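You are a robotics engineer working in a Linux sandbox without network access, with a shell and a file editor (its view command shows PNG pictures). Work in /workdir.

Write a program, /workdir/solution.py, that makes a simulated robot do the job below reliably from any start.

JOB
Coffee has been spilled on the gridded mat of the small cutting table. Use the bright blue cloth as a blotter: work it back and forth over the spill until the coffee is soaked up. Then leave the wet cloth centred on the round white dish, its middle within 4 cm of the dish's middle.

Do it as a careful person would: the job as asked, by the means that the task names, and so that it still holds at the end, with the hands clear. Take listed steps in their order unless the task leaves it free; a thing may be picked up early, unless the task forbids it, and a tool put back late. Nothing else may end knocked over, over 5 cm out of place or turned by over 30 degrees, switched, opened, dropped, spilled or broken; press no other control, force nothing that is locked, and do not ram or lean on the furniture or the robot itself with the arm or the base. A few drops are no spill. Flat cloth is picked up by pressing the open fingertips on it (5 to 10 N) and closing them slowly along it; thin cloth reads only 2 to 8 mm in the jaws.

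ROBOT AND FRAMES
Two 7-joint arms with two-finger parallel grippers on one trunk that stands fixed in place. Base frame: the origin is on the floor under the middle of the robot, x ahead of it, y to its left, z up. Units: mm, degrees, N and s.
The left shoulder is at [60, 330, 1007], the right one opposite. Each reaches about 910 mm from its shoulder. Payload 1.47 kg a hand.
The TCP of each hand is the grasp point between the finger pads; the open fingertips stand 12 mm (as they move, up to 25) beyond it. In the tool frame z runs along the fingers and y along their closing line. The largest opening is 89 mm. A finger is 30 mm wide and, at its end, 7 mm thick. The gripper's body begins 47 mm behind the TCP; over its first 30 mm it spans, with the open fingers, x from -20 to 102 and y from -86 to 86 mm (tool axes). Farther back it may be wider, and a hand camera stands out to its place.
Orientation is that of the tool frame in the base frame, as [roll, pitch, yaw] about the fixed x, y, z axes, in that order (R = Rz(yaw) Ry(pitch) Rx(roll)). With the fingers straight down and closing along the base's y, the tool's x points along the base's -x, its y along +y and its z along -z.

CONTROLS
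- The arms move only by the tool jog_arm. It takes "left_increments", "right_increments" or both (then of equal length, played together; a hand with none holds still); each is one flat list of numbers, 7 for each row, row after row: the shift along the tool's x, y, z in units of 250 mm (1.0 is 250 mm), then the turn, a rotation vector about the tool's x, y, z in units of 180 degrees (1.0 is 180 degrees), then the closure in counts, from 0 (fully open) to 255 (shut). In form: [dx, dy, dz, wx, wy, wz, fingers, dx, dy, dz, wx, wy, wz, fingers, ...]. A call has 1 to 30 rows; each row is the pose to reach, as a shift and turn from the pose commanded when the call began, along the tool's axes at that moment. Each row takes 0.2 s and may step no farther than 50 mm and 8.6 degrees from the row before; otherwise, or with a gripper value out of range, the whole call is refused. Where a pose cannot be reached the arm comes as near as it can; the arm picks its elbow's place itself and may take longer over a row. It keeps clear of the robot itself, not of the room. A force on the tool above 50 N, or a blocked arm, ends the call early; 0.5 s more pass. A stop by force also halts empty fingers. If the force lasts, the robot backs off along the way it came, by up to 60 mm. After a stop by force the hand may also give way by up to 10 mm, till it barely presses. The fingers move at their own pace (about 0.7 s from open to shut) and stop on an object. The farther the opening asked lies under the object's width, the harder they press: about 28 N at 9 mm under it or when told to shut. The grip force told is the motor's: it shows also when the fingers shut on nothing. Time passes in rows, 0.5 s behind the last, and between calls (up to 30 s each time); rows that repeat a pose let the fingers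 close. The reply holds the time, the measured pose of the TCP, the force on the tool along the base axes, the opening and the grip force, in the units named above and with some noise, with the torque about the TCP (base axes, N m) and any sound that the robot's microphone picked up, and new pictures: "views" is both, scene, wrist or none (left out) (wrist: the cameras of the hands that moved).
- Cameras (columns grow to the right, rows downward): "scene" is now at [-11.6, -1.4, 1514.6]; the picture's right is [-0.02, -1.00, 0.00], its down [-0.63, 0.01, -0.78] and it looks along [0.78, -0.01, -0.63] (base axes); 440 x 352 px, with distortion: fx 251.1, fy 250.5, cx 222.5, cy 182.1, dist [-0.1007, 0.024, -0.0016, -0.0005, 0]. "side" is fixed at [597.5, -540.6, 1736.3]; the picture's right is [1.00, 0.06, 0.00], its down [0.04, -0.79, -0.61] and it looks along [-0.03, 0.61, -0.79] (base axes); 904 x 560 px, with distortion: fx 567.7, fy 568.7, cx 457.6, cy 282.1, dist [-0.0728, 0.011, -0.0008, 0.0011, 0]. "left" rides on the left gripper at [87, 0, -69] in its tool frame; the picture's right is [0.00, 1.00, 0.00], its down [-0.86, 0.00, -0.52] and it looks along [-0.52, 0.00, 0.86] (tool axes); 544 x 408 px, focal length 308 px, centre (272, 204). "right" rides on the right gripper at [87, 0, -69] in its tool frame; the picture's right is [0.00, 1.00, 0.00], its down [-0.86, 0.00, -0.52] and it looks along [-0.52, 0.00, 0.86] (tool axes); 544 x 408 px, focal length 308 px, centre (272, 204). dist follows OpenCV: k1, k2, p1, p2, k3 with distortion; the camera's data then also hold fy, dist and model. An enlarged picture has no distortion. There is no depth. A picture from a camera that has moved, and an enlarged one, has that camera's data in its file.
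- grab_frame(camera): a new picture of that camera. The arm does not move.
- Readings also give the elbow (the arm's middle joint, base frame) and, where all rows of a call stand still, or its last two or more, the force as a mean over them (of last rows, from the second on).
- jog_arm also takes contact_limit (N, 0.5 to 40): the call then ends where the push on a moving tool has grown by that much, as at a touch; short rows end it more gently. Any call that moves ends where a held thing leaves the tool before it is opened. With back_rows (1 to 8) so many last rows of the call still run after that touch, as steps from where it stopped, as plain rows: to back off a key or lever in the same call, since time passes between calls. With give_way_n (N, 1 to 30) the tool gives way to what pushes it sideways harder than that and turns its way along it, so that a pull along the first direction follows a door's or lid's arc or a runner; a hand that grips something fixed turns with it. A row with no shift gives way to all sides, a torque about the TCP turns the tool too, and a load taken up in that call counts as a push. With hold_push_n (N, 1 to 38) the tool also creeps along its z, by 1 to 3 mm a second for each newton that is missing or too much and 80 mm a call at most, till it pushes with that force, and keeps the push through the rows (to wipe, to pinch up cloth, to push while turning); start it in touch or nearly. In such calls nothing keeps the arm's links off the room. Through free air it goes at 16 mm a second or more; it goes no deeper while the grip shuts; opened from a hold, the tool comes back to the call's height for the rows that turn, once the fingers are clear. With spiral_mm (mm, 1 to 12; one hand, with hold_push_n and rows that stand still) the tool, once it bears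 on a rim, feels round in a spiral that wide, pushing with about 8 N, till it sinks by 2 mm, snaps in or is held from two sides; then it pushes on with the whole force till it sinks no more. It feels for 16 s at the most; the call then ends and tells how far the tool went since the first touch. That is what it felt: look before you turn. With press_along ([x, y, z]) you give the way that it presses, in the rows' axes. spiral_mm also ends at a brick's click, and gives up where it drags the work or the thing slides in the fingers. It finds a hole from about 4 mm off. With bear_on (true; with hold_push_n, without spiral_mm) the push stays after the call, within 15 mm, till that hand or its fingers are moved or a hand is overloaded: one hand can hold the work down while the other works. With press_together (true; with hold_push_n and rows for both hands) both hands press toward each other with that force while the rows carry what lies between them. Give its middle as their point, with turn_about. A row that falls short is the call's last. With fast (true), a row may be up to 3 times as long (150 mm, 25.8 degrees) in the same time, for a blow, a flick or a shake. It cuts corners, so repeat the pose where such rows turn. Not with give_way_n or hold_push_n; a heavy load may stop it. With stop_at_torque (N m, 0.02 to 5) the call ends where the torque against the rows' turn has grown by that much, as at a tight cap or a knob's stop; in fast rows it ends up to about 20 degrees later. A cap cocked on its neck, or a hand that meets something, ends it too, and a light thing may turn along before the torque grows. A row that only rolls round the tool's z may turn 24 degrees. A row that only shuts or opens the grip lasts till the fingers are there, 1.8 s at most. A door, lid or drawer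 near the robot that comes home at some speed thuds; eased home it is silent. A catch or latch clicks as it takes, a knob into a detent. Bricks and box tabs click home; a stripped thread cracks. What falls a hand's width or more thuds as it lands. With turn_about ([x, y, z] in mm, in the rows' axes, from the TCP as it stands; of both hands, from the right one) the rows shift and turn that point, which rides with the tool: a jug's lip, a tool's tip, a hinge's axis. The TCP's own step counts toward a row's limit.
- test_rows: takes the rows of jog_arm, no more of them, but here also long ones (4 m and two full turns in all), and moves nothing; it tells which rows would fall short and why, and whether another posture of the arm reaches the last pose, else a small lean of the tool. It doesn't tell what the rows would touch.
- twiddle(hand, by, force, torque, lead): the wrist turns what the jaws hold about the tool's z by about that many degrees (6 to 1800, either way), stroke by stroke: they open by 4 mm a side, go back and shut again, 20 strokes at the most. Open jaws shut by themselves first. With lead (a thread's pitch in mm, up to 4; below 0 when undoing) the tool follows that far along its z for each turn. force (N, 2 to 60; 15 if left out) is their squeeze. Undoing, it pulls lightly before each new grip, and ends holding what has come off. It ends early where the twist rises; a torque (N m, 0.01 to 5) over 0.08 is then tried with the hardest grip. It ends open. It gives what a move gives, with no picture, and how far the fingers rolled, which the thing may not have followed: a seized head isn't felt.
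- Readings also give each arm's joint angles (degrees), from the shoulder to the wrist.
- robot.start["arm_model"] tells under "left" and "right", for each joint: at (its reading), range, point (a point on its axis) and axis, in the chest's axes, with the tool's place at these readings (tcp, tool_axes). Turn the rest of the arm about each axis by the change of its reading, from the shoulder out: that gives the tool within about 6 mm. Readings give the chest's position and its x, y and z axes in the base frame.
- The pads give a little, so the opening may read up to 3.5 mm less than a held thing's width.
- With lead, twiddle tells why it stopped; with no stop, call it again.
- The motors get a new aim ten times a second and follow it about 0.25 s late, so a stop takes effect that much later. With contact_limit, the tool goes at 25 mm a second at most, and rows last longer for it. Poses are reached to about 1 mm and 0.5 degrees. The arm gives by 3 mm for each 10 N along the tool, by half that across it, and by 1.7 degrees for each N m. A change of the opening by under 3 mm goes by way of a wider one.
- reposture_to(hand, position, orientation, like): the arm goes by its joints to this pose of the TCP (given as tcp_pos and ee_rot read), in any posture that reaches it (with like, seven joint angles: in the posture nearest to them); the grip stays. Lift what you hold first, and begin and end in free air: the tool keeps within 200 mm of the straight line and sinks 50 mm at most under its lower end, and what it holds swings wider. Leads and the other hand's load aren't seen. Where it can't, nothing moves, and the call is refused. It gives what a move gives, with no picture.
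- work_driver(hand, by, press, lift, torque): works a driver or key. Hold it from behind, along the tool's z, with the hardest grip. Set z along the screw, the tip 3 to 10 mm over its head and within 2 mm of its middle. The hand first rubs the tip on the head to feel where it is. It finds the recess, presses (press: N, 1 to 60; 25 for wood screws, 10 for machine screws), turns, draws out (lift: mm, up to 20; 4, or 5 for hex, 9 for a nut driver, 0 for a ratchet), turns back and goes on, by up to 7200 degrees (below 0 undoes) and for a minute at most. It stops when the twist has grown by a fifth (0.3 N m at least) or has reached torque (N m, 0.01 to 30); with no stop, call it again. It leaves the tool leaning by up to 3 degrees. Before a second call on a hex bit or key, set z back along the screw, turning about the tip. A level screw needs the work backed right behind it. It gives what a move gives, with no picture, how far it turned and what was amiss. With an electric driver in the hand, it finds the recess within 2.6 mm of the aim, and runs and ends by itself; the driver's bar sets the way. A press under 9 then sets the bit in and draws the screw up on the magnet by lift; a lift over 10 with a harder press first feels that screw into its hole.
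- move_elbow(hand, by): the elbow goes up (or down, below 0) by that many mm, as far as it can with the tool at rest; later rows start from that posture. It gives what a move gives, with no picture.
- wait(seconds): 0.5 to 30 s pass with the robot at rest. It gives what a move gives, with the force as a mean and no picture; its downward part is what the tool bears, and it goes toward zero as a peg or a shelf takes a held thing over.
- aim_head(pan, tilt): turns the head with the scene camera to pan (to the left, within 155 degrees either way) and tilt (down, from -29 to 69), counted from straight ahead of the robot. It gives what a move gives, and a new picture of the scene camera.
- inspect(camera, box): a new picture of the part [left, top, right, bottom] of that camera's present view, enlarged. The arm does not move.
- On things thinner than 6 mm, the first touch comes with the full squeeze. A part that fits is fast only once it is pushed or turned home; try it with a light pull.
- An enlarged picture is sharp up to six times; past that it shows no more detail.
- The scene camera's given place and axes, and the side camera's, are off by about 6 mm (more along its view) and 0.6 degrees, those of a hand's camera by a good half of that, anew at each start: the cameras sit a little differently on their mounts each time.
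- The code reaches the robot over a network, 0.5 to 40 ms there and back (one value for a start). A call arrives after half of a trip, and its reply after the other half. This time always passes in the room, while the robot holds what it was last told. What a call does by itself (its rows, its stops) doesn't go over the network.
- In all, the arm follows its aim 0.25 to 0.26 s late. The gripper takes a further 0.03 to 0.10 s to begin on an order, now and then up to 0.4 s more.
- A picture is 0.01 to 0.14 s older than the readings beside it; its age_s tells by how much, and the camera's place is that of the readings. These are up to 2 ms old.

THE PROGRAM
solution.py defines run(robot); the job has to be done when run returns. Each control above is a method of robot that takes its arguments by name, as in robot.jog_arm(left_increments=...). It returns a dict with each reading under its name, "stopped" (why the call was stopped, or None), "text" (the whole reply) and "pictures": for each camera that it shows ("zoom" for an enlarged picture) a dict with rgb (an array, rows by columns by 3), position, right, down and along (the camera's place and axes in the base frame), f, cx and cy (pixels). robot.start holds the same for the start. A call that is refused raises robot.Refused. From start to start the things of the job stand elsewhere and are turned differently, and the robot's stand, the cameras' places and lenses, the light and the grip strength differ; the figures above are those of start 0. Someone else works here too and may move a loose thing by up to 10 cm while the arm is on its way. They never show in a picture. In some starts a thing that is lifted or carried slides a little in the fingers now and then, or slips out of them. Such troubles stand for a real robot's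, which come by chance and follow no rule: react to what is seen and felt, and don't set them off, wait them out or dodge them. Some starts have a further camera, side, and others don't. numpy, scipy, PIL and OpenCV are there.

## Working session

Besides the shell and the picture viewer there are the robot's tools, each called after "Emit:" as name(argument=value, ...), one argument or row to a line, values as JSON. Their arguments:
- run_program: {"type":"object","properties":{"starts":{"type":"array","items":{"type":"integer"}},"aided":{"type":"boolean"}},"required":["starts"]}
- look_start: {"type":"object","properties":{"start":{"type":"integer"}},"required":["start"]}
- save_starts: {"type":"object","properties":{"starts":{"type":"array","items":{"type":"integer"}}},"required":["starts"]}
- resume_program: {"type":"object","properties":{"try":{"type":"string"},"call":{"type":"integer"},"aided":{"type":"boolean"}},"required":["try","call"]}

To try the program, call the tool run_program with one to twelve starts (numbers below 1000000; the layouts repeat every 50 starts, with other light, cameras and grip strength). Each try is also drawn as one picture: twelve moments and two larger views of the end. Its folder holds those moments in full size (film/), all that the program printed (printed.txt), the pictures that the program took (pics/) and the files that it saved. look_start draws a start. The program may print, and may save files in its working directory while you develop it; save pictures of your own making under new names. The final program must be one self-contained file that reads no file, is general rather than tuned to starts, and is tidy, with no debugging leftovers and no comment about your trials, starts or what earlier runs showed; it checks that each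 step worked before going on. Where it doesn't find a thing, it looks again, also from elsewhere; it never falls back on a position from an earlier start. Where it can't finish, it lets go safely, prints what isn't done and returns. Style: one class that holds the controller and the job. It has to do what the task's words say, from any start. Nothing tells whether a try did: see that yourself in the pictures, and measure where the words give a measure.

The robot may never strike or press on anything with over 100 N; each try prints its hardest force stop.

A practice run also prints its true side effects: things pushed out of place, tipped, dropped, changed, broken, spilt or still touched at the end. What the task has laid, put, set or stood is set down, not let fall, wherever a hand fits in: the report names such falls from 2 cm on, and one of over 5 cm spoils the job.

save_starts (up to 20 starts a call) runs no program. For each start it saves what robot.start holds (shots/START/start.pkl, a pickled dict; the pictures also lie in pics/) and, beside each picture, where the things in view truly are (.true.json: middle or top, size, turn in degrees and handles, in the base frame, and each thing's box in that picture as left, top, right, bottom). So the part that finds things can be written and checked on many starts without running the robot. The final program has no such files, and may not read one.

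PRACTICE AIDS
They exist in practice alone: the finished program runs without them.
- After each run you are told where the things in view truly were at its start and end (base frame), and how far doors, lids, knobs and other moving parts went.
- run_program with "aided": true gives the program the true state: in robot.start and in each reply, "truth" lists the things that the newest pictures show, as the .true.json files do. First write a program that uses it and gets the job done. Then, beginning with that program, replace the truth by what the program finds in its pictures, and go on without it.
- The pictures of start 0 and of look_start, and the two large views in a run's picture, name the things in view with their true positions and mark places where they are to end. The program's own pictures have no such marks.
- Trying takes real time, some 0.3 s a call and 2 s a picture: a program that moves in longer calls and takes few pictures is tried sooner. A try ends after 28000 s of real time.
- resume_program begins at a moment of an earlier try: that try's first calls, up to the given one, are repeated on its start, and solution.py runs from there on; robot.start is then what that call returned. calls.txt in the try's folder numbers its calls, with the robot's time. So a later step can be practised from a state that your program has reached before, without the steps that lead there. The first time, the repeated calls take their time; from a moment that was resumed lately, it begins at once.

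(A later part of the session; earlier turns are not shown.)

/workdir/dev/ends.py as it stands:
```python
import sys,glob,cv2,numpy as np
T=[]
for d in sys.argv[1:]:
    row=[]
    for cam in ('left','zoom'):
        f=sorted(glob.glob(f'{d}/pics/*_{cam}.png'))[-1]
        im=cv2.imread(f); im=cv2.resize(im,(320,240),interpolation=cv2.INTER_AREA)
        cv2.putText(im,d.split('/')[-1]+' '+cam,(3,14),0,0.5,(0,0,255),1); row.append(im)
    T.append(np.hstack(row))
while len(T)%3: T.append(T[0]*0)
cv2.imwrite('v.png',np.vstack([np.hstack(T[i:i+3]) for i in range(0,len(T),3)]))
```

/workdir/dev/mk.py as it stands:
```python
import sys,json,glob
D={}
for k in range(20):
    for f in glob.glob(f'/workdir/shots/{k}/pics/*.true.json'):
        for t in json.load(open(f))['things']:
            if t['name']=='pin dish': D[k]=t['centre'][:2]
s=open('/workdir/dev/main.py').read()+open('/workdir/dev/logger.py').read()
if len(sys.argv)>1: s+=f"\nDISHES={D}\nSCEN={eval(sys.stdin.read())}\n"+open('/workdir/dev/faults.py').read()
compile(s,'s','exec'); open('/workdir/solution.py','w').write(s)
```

Emit:
run_program(
  starts=[20,21,22,23,24,25,26,27,28,29,30,31],
)

```text
start 20: the program ran to its end; ended at 122 s after 59 calls; force stops 0; side effects: none; picture: runs/033_start20/film.png
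truly, at the start (base frame, mm): blue batik piece middle [825.0, 210.0, 903.0]; pin dish middle [503.0, 298.0, 919.0], turned 76.0 degrees
truly, at the end (base frame, mm): blue batik piece middle [497.0, 292.0, 932.0]; pin dish middle [503.0, 298.0, 919.0], turned 76.0 degrees; small purple piece middle [695.0, -310.0, 913.0]; large purple piece middle [694.0, -457.0, 927.0]
Spill at [595. 148. 902.], dish at [499. 298. 902.].
After round 1 of wiping, 1409 mm2 of the mat are wet.
After round 2 of wiping, 0 mm2 of the mat are wet.
The cloth's middle lies 8 mm from the dish's.
Done: the coffee is soaked up and the cloth lies centred on the dish.

start 21: the program ran to its end; ended at 108 s after 58 calls; force stops 0; side effects: none; picture: runs/033_start21/film.png
truly, at the start (base frame, mm): blue batik piece middle [875.0, 210.0, 903.0]; pin dish middle [653.0, 343.0, 919.0], turned 139.0 degrees
truly, at the end (base frame, mm): blue batik piece middle [644.0, 342.0, 932.0]; pin dish middle [653.0, 343.0, 919.0], turned 139.0 degrees
Spill at [649. 154. 902.], dish at [652. 347. 902.].
After round 1 of wiping, 1494 mm2 of the mat are wet.
After round 2 of wiping, 0 mm2 of the mat are wet.
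The cloth's middle lies 9 mm from the dish's.
Done: the coffee is soaked up and the cloth lies centred on the dish.

start 22: the program ran to its end; ended at 112 s after 57 calls; force stops 0; side effects: none; picture: runs/033_start22/film.png
truly, at the start (base frame, mm): blue batik piece middle [825.0, 210.0, 903.0]; pin dish middle [569.0, 350.0, 919.0], turned 59.0 degrees; small purple piece middle [695.0, -310.0, 913.0]
truly, at the end (base frame, mm): blue batik piece middle [567.0, 336.0, 933.0]; pin dish middle [569.0, 350.0, 919.0], turned 59.0 degrees; small purple piece middle [695.0, -310.0, 913.0]; large purple piece middle [694.0, -457.0, 927.0]
Spill at [601. 147. 901.], dish at [568. 346. 901.].
After round 1 of wiping, 1352 mm2 of the mat are wet.
After round 2 of wiping, 0 mm2 of the mat are wet.
The cloth's middle lies 12 mm from the dish's.
Done: the coffee is soaked up and the cloth lies centred on the dish.

start 23: the program ran to its end; ended at 114 s after 58 calls; force stops 0; side effects: none; picture: runs/033_start23/film.png
truly, at the start (base frame, mm): blue batik piece middle [925.0, 210.0, 903.0]; pin dish middle [663.0, 379.0, 919.0], turned 3.0 degrees
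truly, at the end (base frame, mm): blue batik piece middle [664.0, 378.0, 932.0]; pin dish middle [663.0, 379.0, 919.0], turned 4.0 degrees
Spill at [703. 150. 901.], dish at [667. 376. 901.].
After round 1 of wiping, 1599 mm2 of the mat are wet.
After round 2 of wiping, 0 mm2 of the mat are wet.
The cloth's middle lies 1 mm from the dish's.
Done: the coffee is soaked up and the cloth lies centred on the dish.

start 24: the program ran to its end; ended at 112 s after 57 calls; force stops 0; side effects: none; picture: runs/033_start24/film.png
truly, at the start (base frame, mm): blue batik piece middle [925.0, 210.0, 903.0]; pin dish middle [614.0, 354.0, 919.0], turned 129.0 degrees
truly, at the end (base frame, mm): blue batik piece middle [612.0, 360.0, 932.0]; pin dish middle [614.0, 354.0, 919.0], turned 129.0 degrees
Spill at [702. 152. 901.], dish at [618. 356. 901.].
After round 1 of wiping, 481 mm2 of the mat are wet.
After round 2 of wiping, 0 mm2 of the mat are wet.
The cloth's middle lies 13 mm from the dish's.
Done: the coffee is soaked up and the cloth lies centred on the dish.

start 25: the program ran to its end; ended at 144 s after 72 calls; force stops 0; side effects: none; picture: runs/033_start25/film.png
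truly, at the start (base frame, mm): blue batik piece middle [875.0, 210.0, 903.0]; pin dish middle [543.0, 288.0, 919.0], turned 124.0 degrees
truly, at the end (base frame, mm): blue batik piece middle [538.0, 293.0, 934.0]; pin dish middle [543.0, 288.0, 919.0], turned 124.0 degrees
Spill at [647. 150. 901.], dish at [541. 289. 901.].
After round 1 of wiping, 3068 mm2 of the mat are wet.
After round 2 of wiping, 50 mm2 of the mat are wet.
After round 3 of wiping, 0 mm2 of the mat are wet.
The cloth's middle lies 8 mm from the dish's.
Done: the coffee is soaked up and the cloth lies centred on the dish.

start 26: the program ran to its end; ended at 116 s after 59 calls; force stops 0; side effects: none; picture: runs/033_start26/film.png
truly, at the start (base frame, mm): blue batik piece middle [825.0, 210.0, 903.0]; pin dish middle [517.0, 283.0, 919.0], turned -73.0 degrees; small purple piece middle [695.0, -309.0, 913.0]
truly, at the end (base frame, mm): blue batik piece middle [518.0, 284.0, 934.0]; pin dish middle [517.0, 283.0, 919.0], turned -73.0 degrees; small purple piece middle [695.0, -309.0, 913.0]; large purple piece middle [695.0, -456.0, 927.0]
Spill at [599. 156. 904.], dish at [519. 289. 904.].
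After round 1 of wiping, 409 mm2 of the mat are wet.
After round 2 of wiping, 0 mm2 of the mat are wet.
The cloth's middle lies 2 mm from the dish's.
Done: the coffee is soaked up and the cloth lies centred on the dish.

start 27: the program ran to its end; ended at 116 s after 57 calls; force stops 0; side effects: none; picture: runs/033_start27/film.png
truly, at the start (base frame, mm): blue batik piece middle [825.0, 210.0, 903.0]; pin dish middle [484.0, 222.0, 919.0], turned -4.0 degrees
truly, at the end (base frame, mm): blue batik piece middle [486.0, 219.0, 934.0]; pin dish middle [484.0, 222.0, 919.0], turned -4.0 degrees; small purple piece middle [695.0, -310.0, 913.0]; large purple piece middle [694.0, -457.0, 927.0]
Spill at [606. 152. 902.], dish at [491. 223. 902.].
After round 1 of wiping, 1779 mm2 of the mat are wet.
After round 2 of wiping, 0 mm2 of the mat are wet.
The cloth's middle lies 5 mm from the dish's.
Done: the coffee is soaked up and the cloth lies centred on the dish.

start 28: the program ran to its end; ended at 116 s after 58 calls; force stops 0; side effects: none; picture: runs/033_start28/film.png
truly, at the start (base frame, mm): blue batik piece middle [875.0, 260.0, 903.0]; pin dish middle [656.0, 375.0, 919.0], turned 2.0 degrees
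truly, at the end (base frame, mm): blue batik piece middle [653.0, 391.0, 932.0]; pin dish middle [657.0, 378.0, 919.0], turned 2.0 degrees
Spill at [649. 210. 907.], dish at [656. 388. 907.].
After round 1 of wiping, 1082 mm2 of the mat are wet.
After round 2 of wiping, 0 mm2 of the mat are wet.
The cloth's middle lies 14 mm from the dish's.
Done: the coffee is soaked up and the cloth lies centred on the dish.

start 29: the program ran to its end; ended at 118 s after 58 calls; force stops 0; side effects: none; picture: runs/033_start29/film.png
truly, at the start (base frame, mm): blue batik piece middle [875.0, 210.0, 903.0]; pin dish middle [643.0, 326.0, 919.0], turned 123.0 degrees
truly, at the end (base frame, mm): blue batik piece middle [636.0, 329.0, 934.0]; pin dish middle [643.0, 326.0, 919.0], turned 123.0 degrees
Spill at [647. 152. 903.], dish at [640. 330. 903.].
After round 1 of wiping, 2480 mm2 of the mat are wet.
After round 2 of wiping, 0 mm2 of the mat are wet.
The cloth's middle lies 8 mm from the dish's.
Done: the coffee is soaked up and the cloth lies centred on the dish.

start 30: the program ran to its end; ended at 139 s after 69 calls; force stops 0; side effects: none; picture: runs/033_start30/film.png
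truly, at the start (base frame, mm): blue batik piece middle [875.0, 210.0, 903.0]; pin dish middle [701.0, 318.0, 919.0], turned 93.0 degrees
truly, at the end (base frame, mm): blue batik piece middle [697.0, 314.0, 932.0]; pin dish middle [701.0, 318.0, 919.0], turned 93.0 degrees
Spill at [657. 151. 903.], dish at [707. 320. 903.].
After round 1 of wiping, 1183 mm2 of the mat are wet.
After round 2 of wiping, 83 mm2 of the mat are wet.
After round 3 of wiping, 0 mm2 of the mat are wet.
The cloth's middle lies 12 mm from the dish's.
Done: the coffee is soaked up and the cloth lies centred on the dish.

start 31: the program ran to its end; ended at 116 s after 56 calls; force stops 0; side effects: none; picture: runs/033_start31/film.png
truly, at the start (base frame, mm): blue batik piece middle [925.0, 160.0, 903.0]; pin dish middle [738.0, 307.0, 919.0], turned 77.0 degrees
truly, at the end (base frame, mm): blue batik piece middle [733.0, 301.0, 929.0]; pin dish middle [738.0, 307.0, 919.0], turned 77.0 degrees
Spill at [706.  98. 905.], dish at [745. 304. 905.].
After round 1 of wiping, 1397 mm2 of the mat are wet.
After round 2 of wiping, 0 mm2 of the mat are wet.
The cloth's middle lies 5 mm from the dish's.
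Done: the coffee is soaked up and the cloth lies centred on the dish.
```

```bash
cd /workdir; md5sum solution.py dev/main.py; ls -d runs/03[3-9]_*; python3 dev/ends.py runs/033_*
```

```text
6572d4153ea352e5bc3b6727fef0166b  solution.py
6572d4153ea352e5bc3b6727fef0166b  dev/main.py
runs/033_start20
runs/033_start21
runs/033_start22
runs/033_start23
runs/033_start24
runs/033_start25
runs/033_start26
runs/033_start27
runs/033_start28
runs/033_start29
runs/033_start30
runs/033_start31
```

View /workdir/v.png

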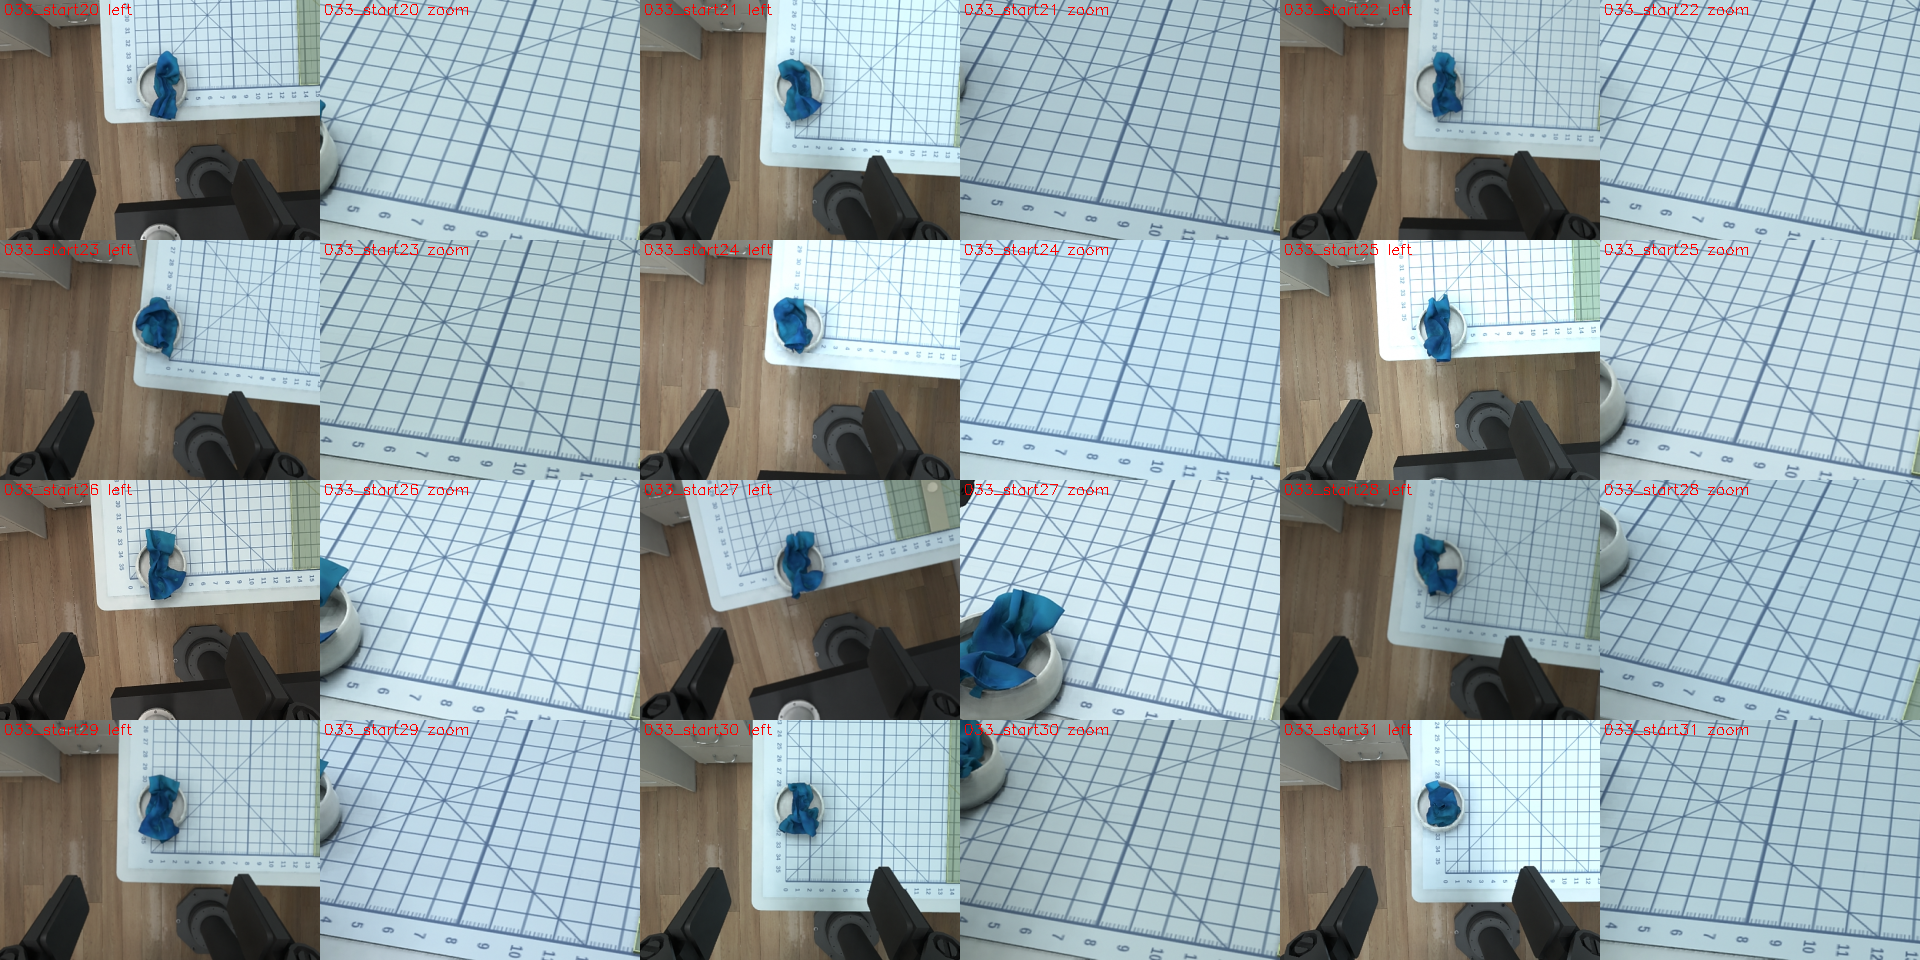

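Emit:
run_program(
  starts=[32,33,34,35,36,37,38,39,40,41,42,43],
)

```text
start 32: the program ran to its end; ended at 141 s after 74 calls; force stops 0; side effects: none; picture: runs/034_start32/film.png
truly, at the start (base frame, mm): blue batik piece middle [875.0, 260.0, 903.0]; pin dish middle [554.0, 384.0, 919.0], turned 131.0 degrees
truly, at the end (base frame, mm): blue batik piece middle [547.0, 386.0, 933.0]; pin dish middle [554.0, 384.0, 919.0], turned 131.0 degrees
Spill at [647. 200. 907.], dish at [552. 386. 907.].
After round 1 of wiping, 1216 mm2 of the mat are wet.
After round 2 of wiping, 40 mm2 of the mat are wet.
After round 3 of wiping, 0 mm2 of the mat are wet.
The cloth's middle lies 6 mm from the dish's.
Done: the coffee is soaked up and the cloth lies centred on the dish.

start 33: the program ran to its end; ended at 113 s after 58 calls; force stops 0; side effects: none; picture: runs/034_start33/film.png
truly, at the start (base frame, mm): blue batik piece middle [875.0, 210.0, 903.0]; pin dish middle [556.0, 285.0, 919.0], turned 110.0 degrees
truly, at the end (base frame, mm): blue batik piece middle [546.0, 285.0, 935.0]; pin dish middle [556.0, 285.0, 919.0], turned 110.0 degrees
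Spill at [651. 152. 906.], dish at [557. 289. 906.].
After round 1 of wiping, 1091 mm2 of the mat are wet.
After round 2 of wiping, 0 mm2 of the mat are wet.
The cloth's middle lies 7 mm from the dish's.
Done: the coffee is soaked up and the cloth lies centred on the dish.

start 34: the program ran to its end; ended at 141 s after 72 calls; force stops 0; side effects: none; picture: runs/034_start34/film.png
truly, at the start (base frame, mm): blue batik piece middle [925.0, 210.0, 903.0]; pin dish middle [613.0, 365.0, 919.0], turned 145.0 degrees
truly, at the end (base frame, mm): blue batik piece middle [614.0, 373.0, 931.0]; pin dish middle [613.0, 365.0, 919.0], turned 145.0 degrees
Spill at [698. 155. 902.], dish at [612. 371. 902.].
After round 1 of wiping, 2484 mm2 of the mat are wet.
After round 2 of wiping, 108 mm2 of the mat are wet.
After round 3 of wiping, 0 mm2 of the mat are wet.
The cloth's middle lies 11 mm from the dish's.
Done: the coffee is soaked up and the cloth lies centred on the dish.

start 35: the program ran to its end; ended at 114 s after 58 calls; force stops 0; side effects: none; picture: runs/034_start35/film.png
truly, at the start (base frame, mm): blue batik piece middle [825.0, 210.0, 903.0]; pin dish middle [652.0, 356.0, 919.0], turned -11.0 degrees; small purple piece middle [695.0, -310.0, 913.0]
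truly, at the end (base frame, mm): blue batik piece middle [650.0, 352.0, 935.0]; pin dish middle [652.0, 356.0, 919.0], turned -11.0 degrees; small purple piece middle [695.0, -310.0, 913.0]; large purple piece middle [694.0, -457.0, 927.0]
Spill at [601. 152. 902.], dish at [653. 356. 902.].
After round 1 of wiping, 2534 mm2 of the mat are wet.
After round 2 of wiping, 0 mm2 of the mat are wet.
The cloth's middle lies 8 mm from the dish's.
Done: the coffee is soaked up and the cloth lies centred on the dish.

start 36: the program ran to its end; ended at 118 s after 58 calls; force stops 0; side effects: none; picture: runs/034_start36/film.png
truly, at the start (base frame, mm): blue batik piece middle [925.0, 260.0, 903.0]; pin dish middle [649.0, 354.0, 919.0], turned 169.0 degrees
truly, at the end (base frame, mm): blue batik piece middle [657.0, 351.0, 933.0]; pin dish middle [649.0, 354.0, 919.0], turned 169.0 degrees
Spill at [705. 196. 905.], dish at [656. 350. 905.].
After round 1 of wiping, 2903 mm2 of the mat are wet.
After round 2 of wiping, 0 mm2 of the mat are wet.
The cloth's middle lies 6 mm from the dish's.
Done: the coffee is soaked up and the cloth lies centred on the dish.

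start 37: the program ran to its end; ended at 121 s after 57 calls; force stops 0; side effects: none; picture: runs/034_start37/film.png
truly, at the start (base frame, mm): blue batik piece middle [825.0, 210.0, 903.0]; pin dish middle [624.0, 307.0, 919.0], turned 67.0 degrees
truly, at the end (base frame, mm): blue batik piece middle [627.0, 308.0, 932.0]; pin dish middle [624.0, 307.0, 919.0], turned 67.0 degrees; small purple piece middle [695.0, -310.0, 913.0]; large purple piece middle [694.0, -457.0, 927.0]
Spill at [606. 148. 901.], dish at [628. 304. 901.].
After round 1 of wiping, 642 mm2 of the mat are wet.
After round 2 of wiping, 0 mm2 of the mat are wet.
The cloth's middle lies 14 mm from the dish's.
Done: the coffee is soaked up and the cloth lies centred on the dish.

start 38: the program ran to its end; ended at 149 s after 72 calls; force stops 0; side effects: none; picture: runs/034_start38/film.png
truly, at the start (base frame, mm): blue batik piece middle [875.0, 260.0, 903.0]; pin dish middle [589.0, 361.0, 919.0], turned -91.0 degrees
truly, at the end (base frame, mm): blue batik piece middle [582.0, 358.0, 934.0]; pin dish middle [589.0, 361.0, 919.0], turned -91.0 degrees
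Spill at [649. 198. 906.], dish at [589. 359. 906.].
After round 1 of wiping, 2879 mm2 of the mat are wet.
After round 2 of wiping, 171 mm2 of the mat are wet.
After round 3 of wiping, 0 mm2 of the mat are wet.
The cloth's middle lies 3 mm from the dish's.
Done: the coffee is soaked up and the cloth lies centred on the dish.

start 39: the program ran to its end; ended at 139 s after 72 calls; force stops 0; side effects: none; picture: runs/034_start39/film.png
truly, at the start (base frame, mm): blue batik piece middle [875.0, 210.0, 903.0]; pin dish middle [597.0, 315.0, 919.0], turned 137.0 degrees
truly, at the end (base frame, mm): blue batik piece middle [592.0, 321.0, 932.0]; pin dish middle [597.0, 315.0, 919.0], turned 137.0 degrees
Spill at [645. 151. 901.], dish at [593. 317. 901.].
After round 1 of wiping, 1462 mm2 of the mat are wet.
After round 2 of wiping, 286 mm2 of the mat are wet.
After round 3 of wiping, 0 mm2 of the mat are wet.
The cloth's middle lies 9 mm from the dish's.
Done: the coffee is soaked up and the cloth lies centred on the dish.

start 40: the program ran to its end; ended at 111 s after 58 calls; force stops 0; side effects: none; picture: runs/034_start40/film.png
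truly, at the start (base frame, mm): blue batik piece middle [925.0, 210.0, 903.0]; pin dish middle [779.0, 318.0, 919.0], turned 20.0 degrees
truly, at the end (base frame, mm): blue batik piece middle [788.0, 309.0, 934.0]; pin dish middle [779.0, 318.0, 919.0], turned 20.0 degrees
Spill at [702. 151. 903.], dish at [780. 318. 903.].
After round 1 of wiping, 1746 mm2 of the mat are wet.
After round 2 of wiping, 0 mm2 of the mat are wet.
The cloth's middle lies 17 mm from the dish's.
Done: the coffee is soaked up and the cloth lies centred on the dish.

start 41: the program ran to its end; ended at 116 s after 58 calls; force stops 0; side effects: none; picture: runs/034_start41/film.png
truly, at the start (base frame, mm): blue batik piece middle [875.0, 210.0, 903.0]; pin dish middle [696.0, 302.0, 919.0], turned 9.0 degrees
truly, at the end (base frame, mm): blue batik piece middle [687.0, 295.0, 932.0]; pin dish middle [696.0, 302.0, 919.0], turned 9.0 degrees
Spill at [648. 148. 901.], dish at [694. 300. 901.].
After round 1 of wiping, 2917 mm2 of the mat are wet.
After round 2 of wiping, 0 mm2 of the mat are wet.
The cloth's middle lies 16 mm from the dish's.
Done: the coffee is soaked up and the cloth lies centred on the dish.

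start 42: the program ran to its end; ended at 112 s after 56 calls; force stops 0; side effects: none; picture: runs/034_start42/film.png
truly, at the start (base frame, mm): blue batik piece middle [925.0, 160.0, 903.0]; pin dish middle [742.0, 245.0, 919.0], turned -109.0 degrees
truly, at the end (base frame, mm): blue batik piece middle [748.0, 243.0, 930.0]; pin dish middle [742.0, 245.0, 919.0], turned -109.0 degrees
Spill at [705. 101. 903.], dish at [746. 244. 903.].
After round 1 of wiping, 883 mm2 of the mat are wet.
After round 2 of wiping, 0 mm2 of the mat are wet.
The cloth's middle lies 5 mm from the dish's.
Done: the coffee is soaked up and the cloth lies centred on the dish.

start 43: the program ran to its end; ended at 109 s after 58 calls; force stops 0; side effects: none; picture: runs/034_start43/film.png
truly, at the start (base frame, mm): blue batik piece middle [875.0, 160.0, 903.0]; pin dish middle [699.0, 280.0, 919.0], turned -7.0 degrees
truly, at the end (base frame, mm): blue batik piece middle [685.0, 273.0, 932.0]; pin dish middle [699.0, 280.0, 919.0], turned -7.0 degrees
Spill at [648.  95. 904.], dish at [697. 276. 904.].
After round 1 of wiping, 2904 mm2 of the mat are wet.
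After round 2 of wiping, 0 mm2 of the mat are wet.
The cloth's middle lies 12 mm from the dish's.
Done: the coffee is soaked up and the cloth lies centred on the dish.
```

Emit:
run_program(
  starts=[44,45,46,47,48,49],
)

```text
start 44: the program ran to its end; ended at 116 s after 58 calls; force stops 0; side effects: none; picture: runs/035_start44/film.png
truly, at the start (base frame, mm): blue batik piece middle [875.0, 210.0, 903.0]; pin dish middle [678.0, 335.0, 919.0], turned -125.0 degrees
truly, at the end (base frame, mm): blue batik piece middle [668.0, 341.0, 932.0]; pin dish middle [678.0, 335.0, 919.0], turned -125.0 degrees
Spill at [648. 150. 900.], dish at [676. 335. 900.].
After round 1 of wiping, 2659 mm2 of the mat are wet.
After round 2 of wiping, 0 mm2 of the mat are wet.
The cloth's middle lies 18 mm from the dish's.
Done: the coffee is soaked up and the cloth lies centred on the dish.

start 45: the program ran to its end; ended at 119 s after 62 calls; force stops 0; side effects: none; picture: runs/035_start45/film.png
truly, at the start (base frame, mm): blue batik piece middle [825.0, 160.0, 903.0]; pin dish middle [503.0, 292.0, 919.0], turned 164.0 degrees
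truly, at the end (base frame, mm): blue batik piece middle [500.0, 285.0, 934.0]; pin dish middle [503.0, 292.0, 919.0], turned 164.0 degrees; small purple piece middle [695.0, -360.0, 913.0]
Spill at [600. 101. 898.], dish at [504. 293. 898.].
After round 1 of wiping, 984 mm2 of the mat are wet.
After round 2 of wiping, 0 mm2 of the mat are wet.
The cloth's middle lies 10 mm from the dish's.
Done: the coffee is soaked up and the cloth lies centred on the dish.

start 46: the program ran to its end; ended at 114 s after 58 calls; force stops 0; side effects: none; picture: runs/035_start46/film.png
truly, at the start (base frame, mm): blue batik piece middle [925.0, 160.0, 903.0]; pin dish middle [718.0, 313.0, 919.0], turned -147.0 degrees
truly, at the end (base frame, mm): blue batik piece middle [738.0, 313.0, 931.0]; pin dish middle [718.0, 313.0, 919.0], turned -147.0 degrees
Spill at [708. 102. 903.], dish at [725. 313. 903.].
After round 1 of wiping, 1631 mm2 of the mat are wet.
After round 2 of wiping, 0 mm2 of the mat are wet.
The cloth's middle lies 21 mm from the dish's.
Done: the coffee is soaked up and the cloth lies centred on the dish.

start 47: the program ran to its end; ended at 111 s after 58 calls; force stops 0; side effects: none; picture: runs/035_start47/film.png
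truly, at the start (base frame, mm): blue batik piece middle [875.0, 210.0, 903.0]; pin dish middle [671.0, 314.0, 919.0], turned 153.0 degrees
truly, at the end (base frame, mm): blue batik piece middle [668.0, 314.0, 930.0]; pin dish middle [671.0, 314.0, 919.0], turned 153.0 degrees
Spill at [654. 150. 903.], dish at [675. 316. 903.].
After round 1 of wiping, 2356 mm2 of the mat are wet.
After round 2 of wiping, 0 mm2 of the mat are wet.
The cloth's middle lies 3 mm from the dish's.
Done: the coffee is soaked up and the cloth lies centred on the dish.

start 48: the program ran to its end; ended at 114 s after 58 calls; force stops 0; side effects: none; picture: runs/035_start48/film.png
truly, at the start (base frame, mm): blue batik piece middle [925.0, 260.0, 903.0]; pin dish middle [721.0, 322.0, 919.0], turned 6.0 degrees
truly, at the end (base frame, mm): blue batik piece middle [716.0, 319.0, 933.0]; pin dish middle [721.0, 322.0, 919.0], turned 6.0 degrees
Spill at [699. 198. 905.], dish at [720. 321. 905.].
After round 1 of wiping, 1666 mm2 of the mat are wet.
After round 2 of wiping, 0 mm2 of the mat are wet.
The cloth's middle lies 4 mm from the dish's.
Done: the coffee is soaked up and the cloth lies centred on the dish.

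start 49: the program ran to its end; ended at 114 s after 58 calls; force stops 0; side effects: none; picture: runs/035_start49/film.png
truly, at the start (base frame, mm): blue batik piece middle [925.0, 210.0, 903.0]; pin dish middle [591.0, 278.0, 919.0], turned -178.0 degrees
truly, at the end (base frame, mm): blue batik piece middle [599.0, 273.0, 931.0]; pin dish middle [591.0, 278.0, 919.0], turned -178.0 degrees
Spill at [707. 153. 904.], dish at [599. 280. 904.].
After round 1 of wiping, 1065 mm2 of the mat are wet.
After round 2 of wiping, 0 mm2 of the mat are wet.
The cloth's middle lies 8 mm from the dish's.
Done: the coffee is soaked up and the cloth lies centred on the dish.
```

```bash
cd /workdir; python3 dev/ends.py runs/034_*; cp v.png v2.png; python3 dev/ends.py runs/035_*; md5sum solution.py runs/035_start49/solution.py; grep -c "Trying again" runs/03[345]_*/printed.txt | grep -v ':0'
```

```text
6572d4153ea352e5bc3b6727fef0166b  solution.py
6572d4153ea352e5bc3b6727fef0166b  runs/035_start49/solution.py
```

View /workdir/v2.png

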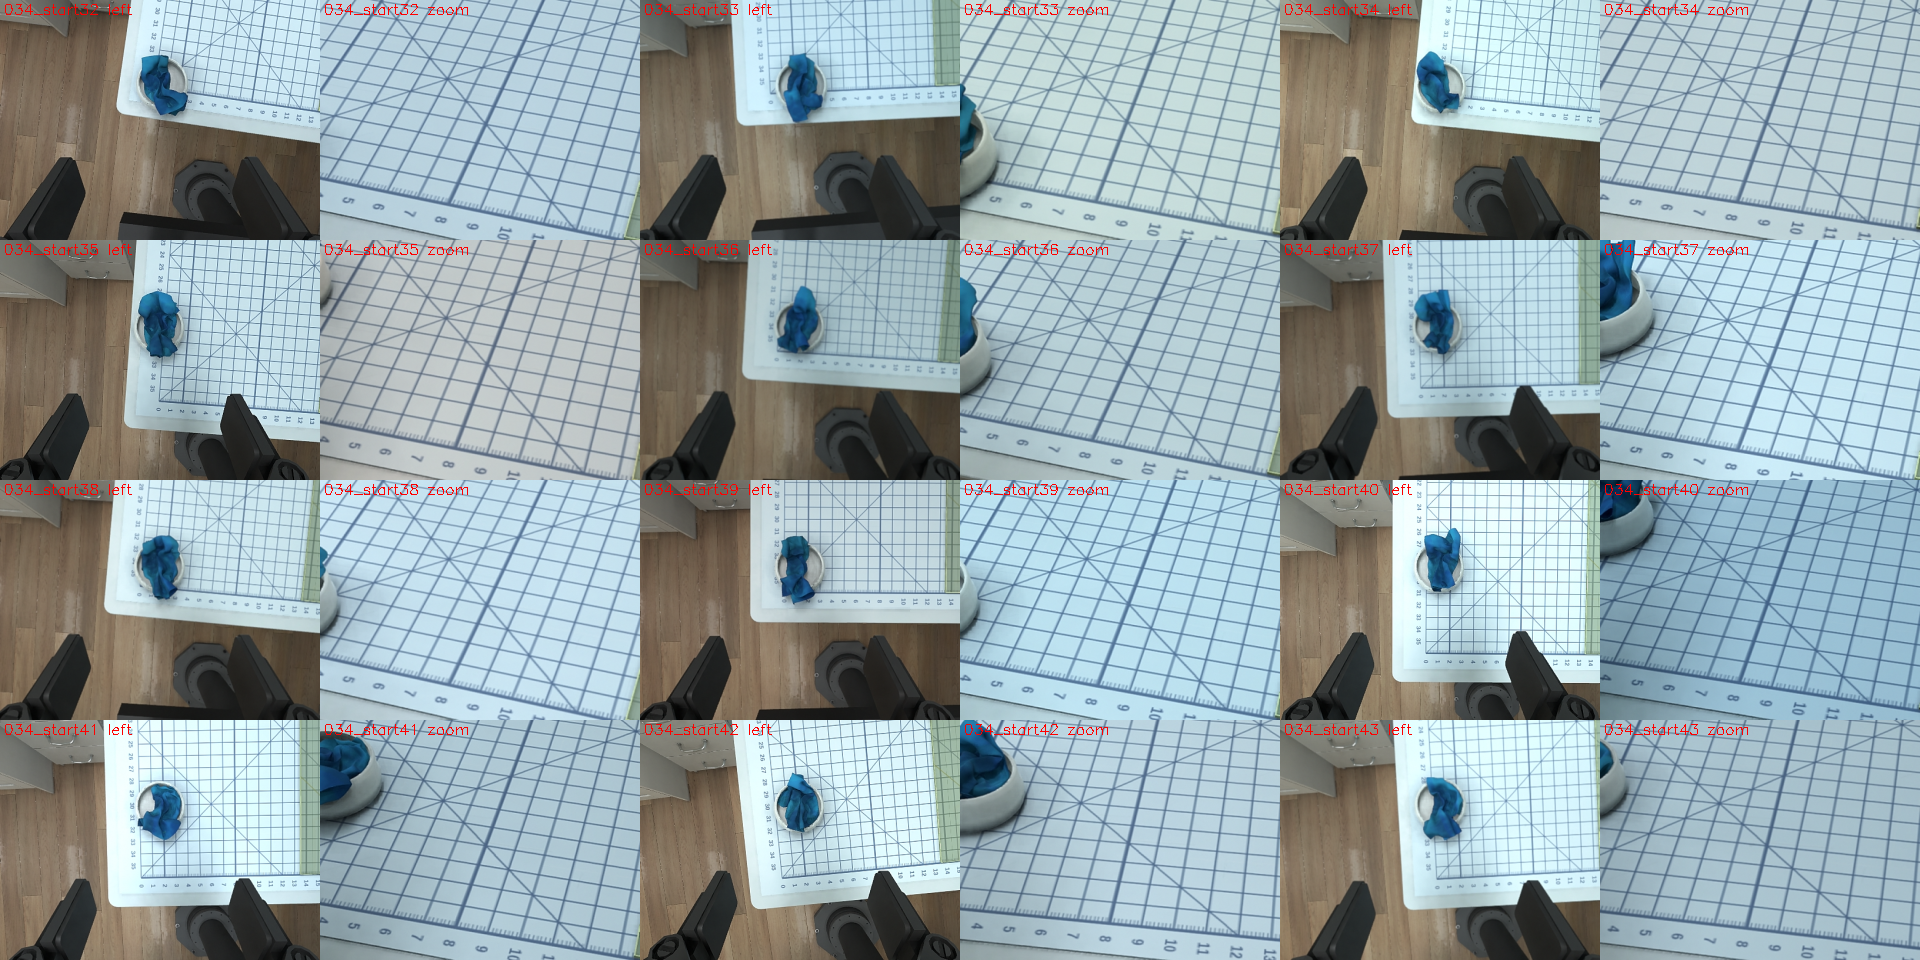

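View /workdir/v.png

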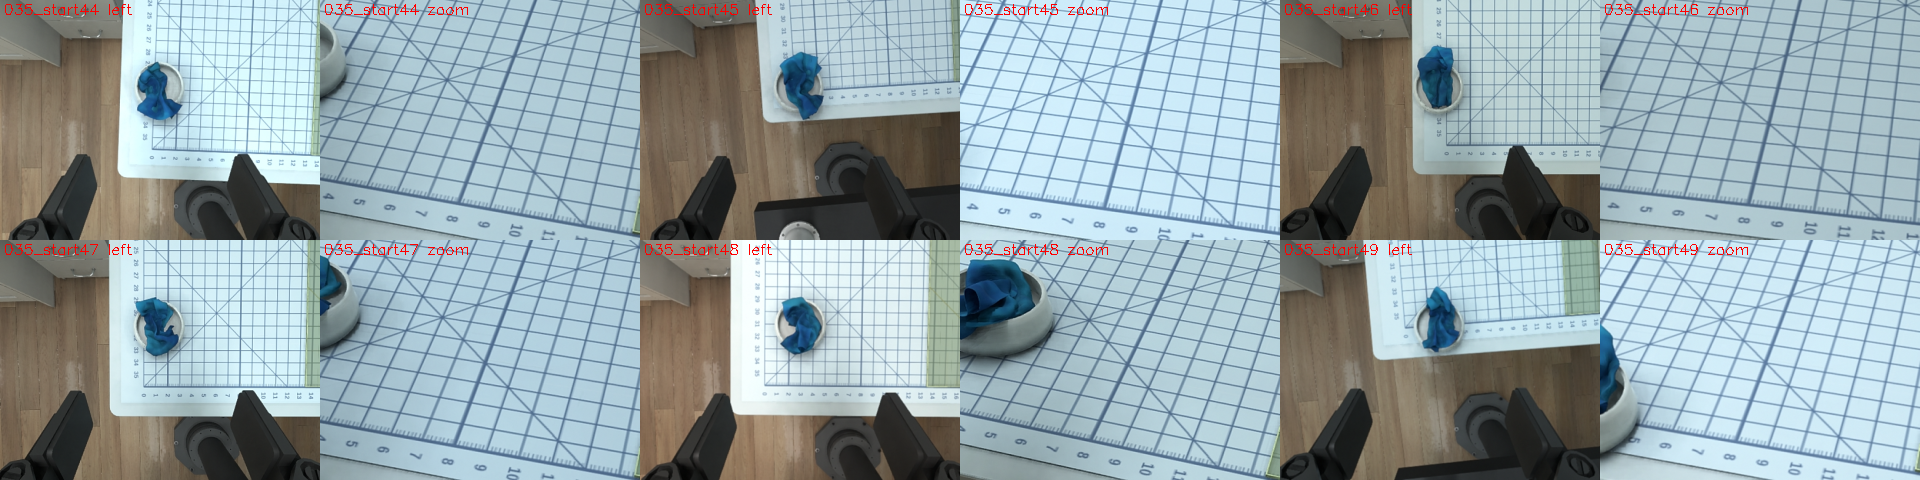

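View /workdir/runs/035_start46/film.png

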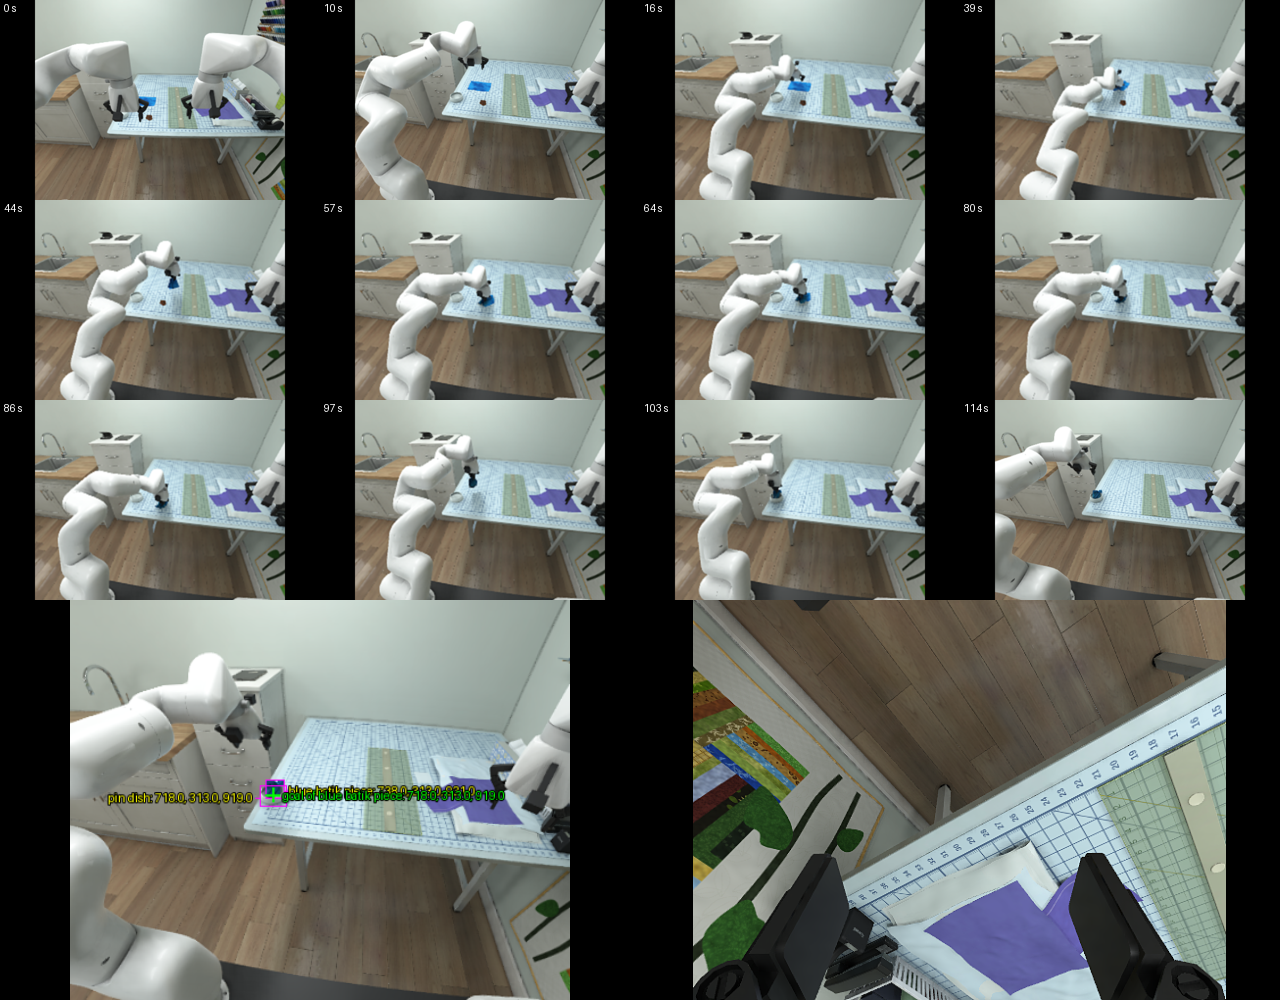

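Emit:
run_program(
  starts=[416,460,514],
  aided=true,
)

```text
start 416: the program ran to its end; ended at 115 s after 58 calls; force stops 0; side effects: none; picture: runs/036_start416/film.png
truly, at the start (base frame, mm): blue batik piece middle [825.0, 260.0, 903.0]; pin dish middle [633.0, 349.0, 919.0], turned 59.0 degrees; small purple piece middle [695.0, -260.0, 913.0]
truly, at the end (base frame, mm): blue batik piece middle [629.0, 349.0, 933.0]; pin dish middle [633.0, 349.0, 919.0], turned 59.0 degrees; large purple piece middle [694.0, -407.0, 927.0]; small purple piece middle [695.0, -260.0, 913.0]; tape dispenser middle [485.0, -668.0, 939.0], turned 177.0 degrees
Spill at [601. 198. 902.], dish at [634. 347. 902.].
After round 1 of wiping, 2010 mm2 of the mat are wet.
After round 2 of wiping, 0 mm2 of the mat are wet.
The cloth's middle lies 1 mm from the dish's.
Done: the coffee is soaked up and the cloth lies centred on the dish.

start 460: the program ran to its end; ended at 118 s after 59 calls; force stops 0; side effects: none; picture: runs/036_start460/film.png
truly, at the start (base frame, mm): blue batik piece middle [875.0, 210.0, 903.0]; pin dish middle [576.0, 328.0, 919.0], turned -157.0 degrees
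truly, at the end (base frame, mm): blue batik piece middle [565.0, 324.0, 933.0]; pin dish middle [576.0, 328.0, 919.0], turned -157.0 degrees
Spill at [649. 147. 904.], dish at [576. 327. 904.].
After round 1 of wiping, 2246 mm2 of the mat are wet.
After round 2 of wiping, 0 mm2 of the mat are wet.
The cloth's middle lies 7 mm from the dish's.
Done: the coffee is soaked up and the cloth lies centred on the dish.

start 514: the program ran to its end; ended at 120 s after 58 calls; force stops 0; side effects: none; picture: runs/036_start514/film.png
truly, at the start (base frame, mm): blue batik piece middle [925.0, 260.0, 903.0]; pin dish middle [628.0, 403.0, 919.0], turned 172.0 degrees
truly, at the end (base frame, mm): blue batik piece middle [625.0, 406.0, 932.0]; pin dish middle [628.0, 403.0, 919.0], turned 172.0 degrees
Spill at [701. 199. 902.], dish at [630. 403. 902.].
After round 1 of wiping, 1036 mm2 of the mat are wet.
After round 2 of wiping, 0 mm2 of the mat are wet.
The cloth's middle lies 3 mm from the dish's.
Done: the coffee is soaked up and the cloth lies centred on the dish.
```

```bash
cd /workdir; cp solution.py dev/final.py; python3 dev/mk.py f <<'E'
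{0:{'movedish':(-70,-30)}, 1:{'drop':[('press<wipe',2,0.5)]}, 7:{'drop':[('move<hover<hold_aside',1,0.6)]}, 8:{'drop':[('move<set_on_dish',1,0.3)]}, 5:{'movecloth':(40,-70)}}
E
```

```text
(no output)
```

Emit:
run_program(
  starts=[4000,4001,4007,4008,4005],
  aided=true,
)

```text
start 4000: the program ran to its end; ended at 516 s after 235 calls; force stops 0; side effects: pin dish tipped; pin dish was pushed out of place; picture: runs/037_start4000/film.png
truly, at the start (base frame, mm): blue batik piece middle [875.0, 210.0, 903.0]; pin dish middle [674.0, 324.0, 919.0], turned -131.0 degrees
truly, at the end (base frame, mm): blue batik piece middle [612.0, 153.0, 910.0]; pin dish middle [645.0, 372.0, 952.0], turned -105.0 degrees; green quilting ruler middle [842.0, -100.0, 905.0], turned 178.0 degrees
scenario 0 {'movedish': (-70, -30)}
(dish moved)
Trying again: the dish is not to be seen
Trying again: the dish is not to be seen
Trying again: the dish is not to be seen
Trying again: the dish is not to be seen
Trying again: the dish is not to be seen
Trying again: the dish is not to be seen
Trying again: the dish is not to be seen
Trying again: the dish is not to be seen
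Trying again: the dish is not to be seen
Trying again: the dish is not to be seen
Trying again: the dish is not to be seen
Trying again: the dish is not to be seen
Stopped: the dish is not to be seen
Not done: the coffee is not all soaked up.
Not done: the cloth is not centred on the dish.

start 4001: the program ran to its end; ended at 84 s after 44 calls; force stops 0; side effects: none; picture: runs/037_start4001/film.png
truly, at the start (base frame, mm): blue batik piece middle [875.0, 210.0, 903.0]; pin dish middle [731.0, 289.0, 919.0], turned -126.0 degrees
truly, at the end (base frame, mm): blue batik piece middle [723.0, 290.0, 934.0]; pin dish middle [731.0, 289.0, 919.0], turned -126.0 degrees
scenario 1 {'drop': [('press<wipe', 2, 0.5)]}
(dropped)
After round 1 of wiping, 0 mm2 of the mat are wet.
The cloth's middle lies 6 mm from the dish's.
Done: the coffee is soaked up and the cloth lies centred on the dish.

start 4007: the program ran to its end; ended at 193 s after 96 calls; force stops 0; side effects: none; picture: runs/037_start4007/film.png
truly, at the start (base frame, mm): blue batik piece middle [875.0, 260.0, 903.0]; pin dish middle [663.0, 359.0, 919.0], turned 147.0 degrees
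truly, at the end (base frame, mm): blue batik piece middle [665.0, 369.0, 939.0]; pin dish middle [663.0, 359.0, 919.0], turned 147.0 degrees
scenario 7 {'drop': [('move<hover<hold_aside', 1, 0.6)]}
(dropped)
Trying again: the cloth has slipped out of the fingers
After round 1 of wiping, 3702 mm2 of the mat are wet.
After round 2 of wiping, 1274 mm2 of the mat are wet.
After round 3 of wiping, 230 mm2 of the mat are wet.
After round 4 of wiping, 0 mm2 of the mat are wet.
The cloth's middle lies 13 mm from the dish's.
Done: the coffee is soaked up and the cloth lies centred on the dish.

start 4008: the program ran to its end; ended at 114 s after 58 calls; force stops 0; side effects: none; picture: runs/037_start4008/film.png
truly, at the start (base frame, mm): blue batik piece middle [875.0, 210.0, 903.0]; pin dish middle [686.0, 360.0, 919.0], turned -34.0 degrees
truly, at the end (base frame, mm): blue batik piece middle [676.0, 362.0, 933.0]; pin dish middle [686.0, 360.0, 919.0], turned -34.0 degrees
scenario 8 {'drop': [('move<set_on_dish', 1, 0.3)]}
After round 1 of wiping, 2478 mm2 of the mat are wet.
After round 2 of wiping, 0 mm2 of the mat are wet.
The cloth's middle lies 13 mm from the dish's.
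Done: the coffee is soaked up and the cloth lies centred on the dish.

start 4005: the program ran to its end; ended at 137 s after 66 calls; force stops 0; side effects: none; picture: runs/037_start4005/film.png
truly, at the start (base frame, mm): blue batik piece middle [825.0, 210.0, 903.0]; pin dish middle [658.0, 363.0, 919.0], turned 141.0 degrees; small purple piece middle [695.0, -309.0, 913.0]
truly, at the end (base frame, mm): blue batik piece middle [651.0, 374.0, 932.0]; pin dish middle [658.0, 363.0, 919.0], turned 141.0 degrees; small purple piece middle [695.0, -309.0, 913.0]; large purple piece middle [695.0, -456.0, 927.0]
scenario 5 {'movecloth': (40, -70)}
(cloth moved)
After round 1 of wiping, 505 mm2 of the mat are wet.
After round 2 of wiping, 0 mm2 of the mat are wet.
The cloth's middle lies 15 mm from the dish's.
Done: the coffee is soaked up and the cloth lies centred on the dish.
```

```bash
cd /workdir; cp dev/final.py solution.py; md5sum solution.py; python3 dev/ends.py runs/037_*
```

```text
6572d4153ea352e5bc3b6727fef0166b  solution.py
```

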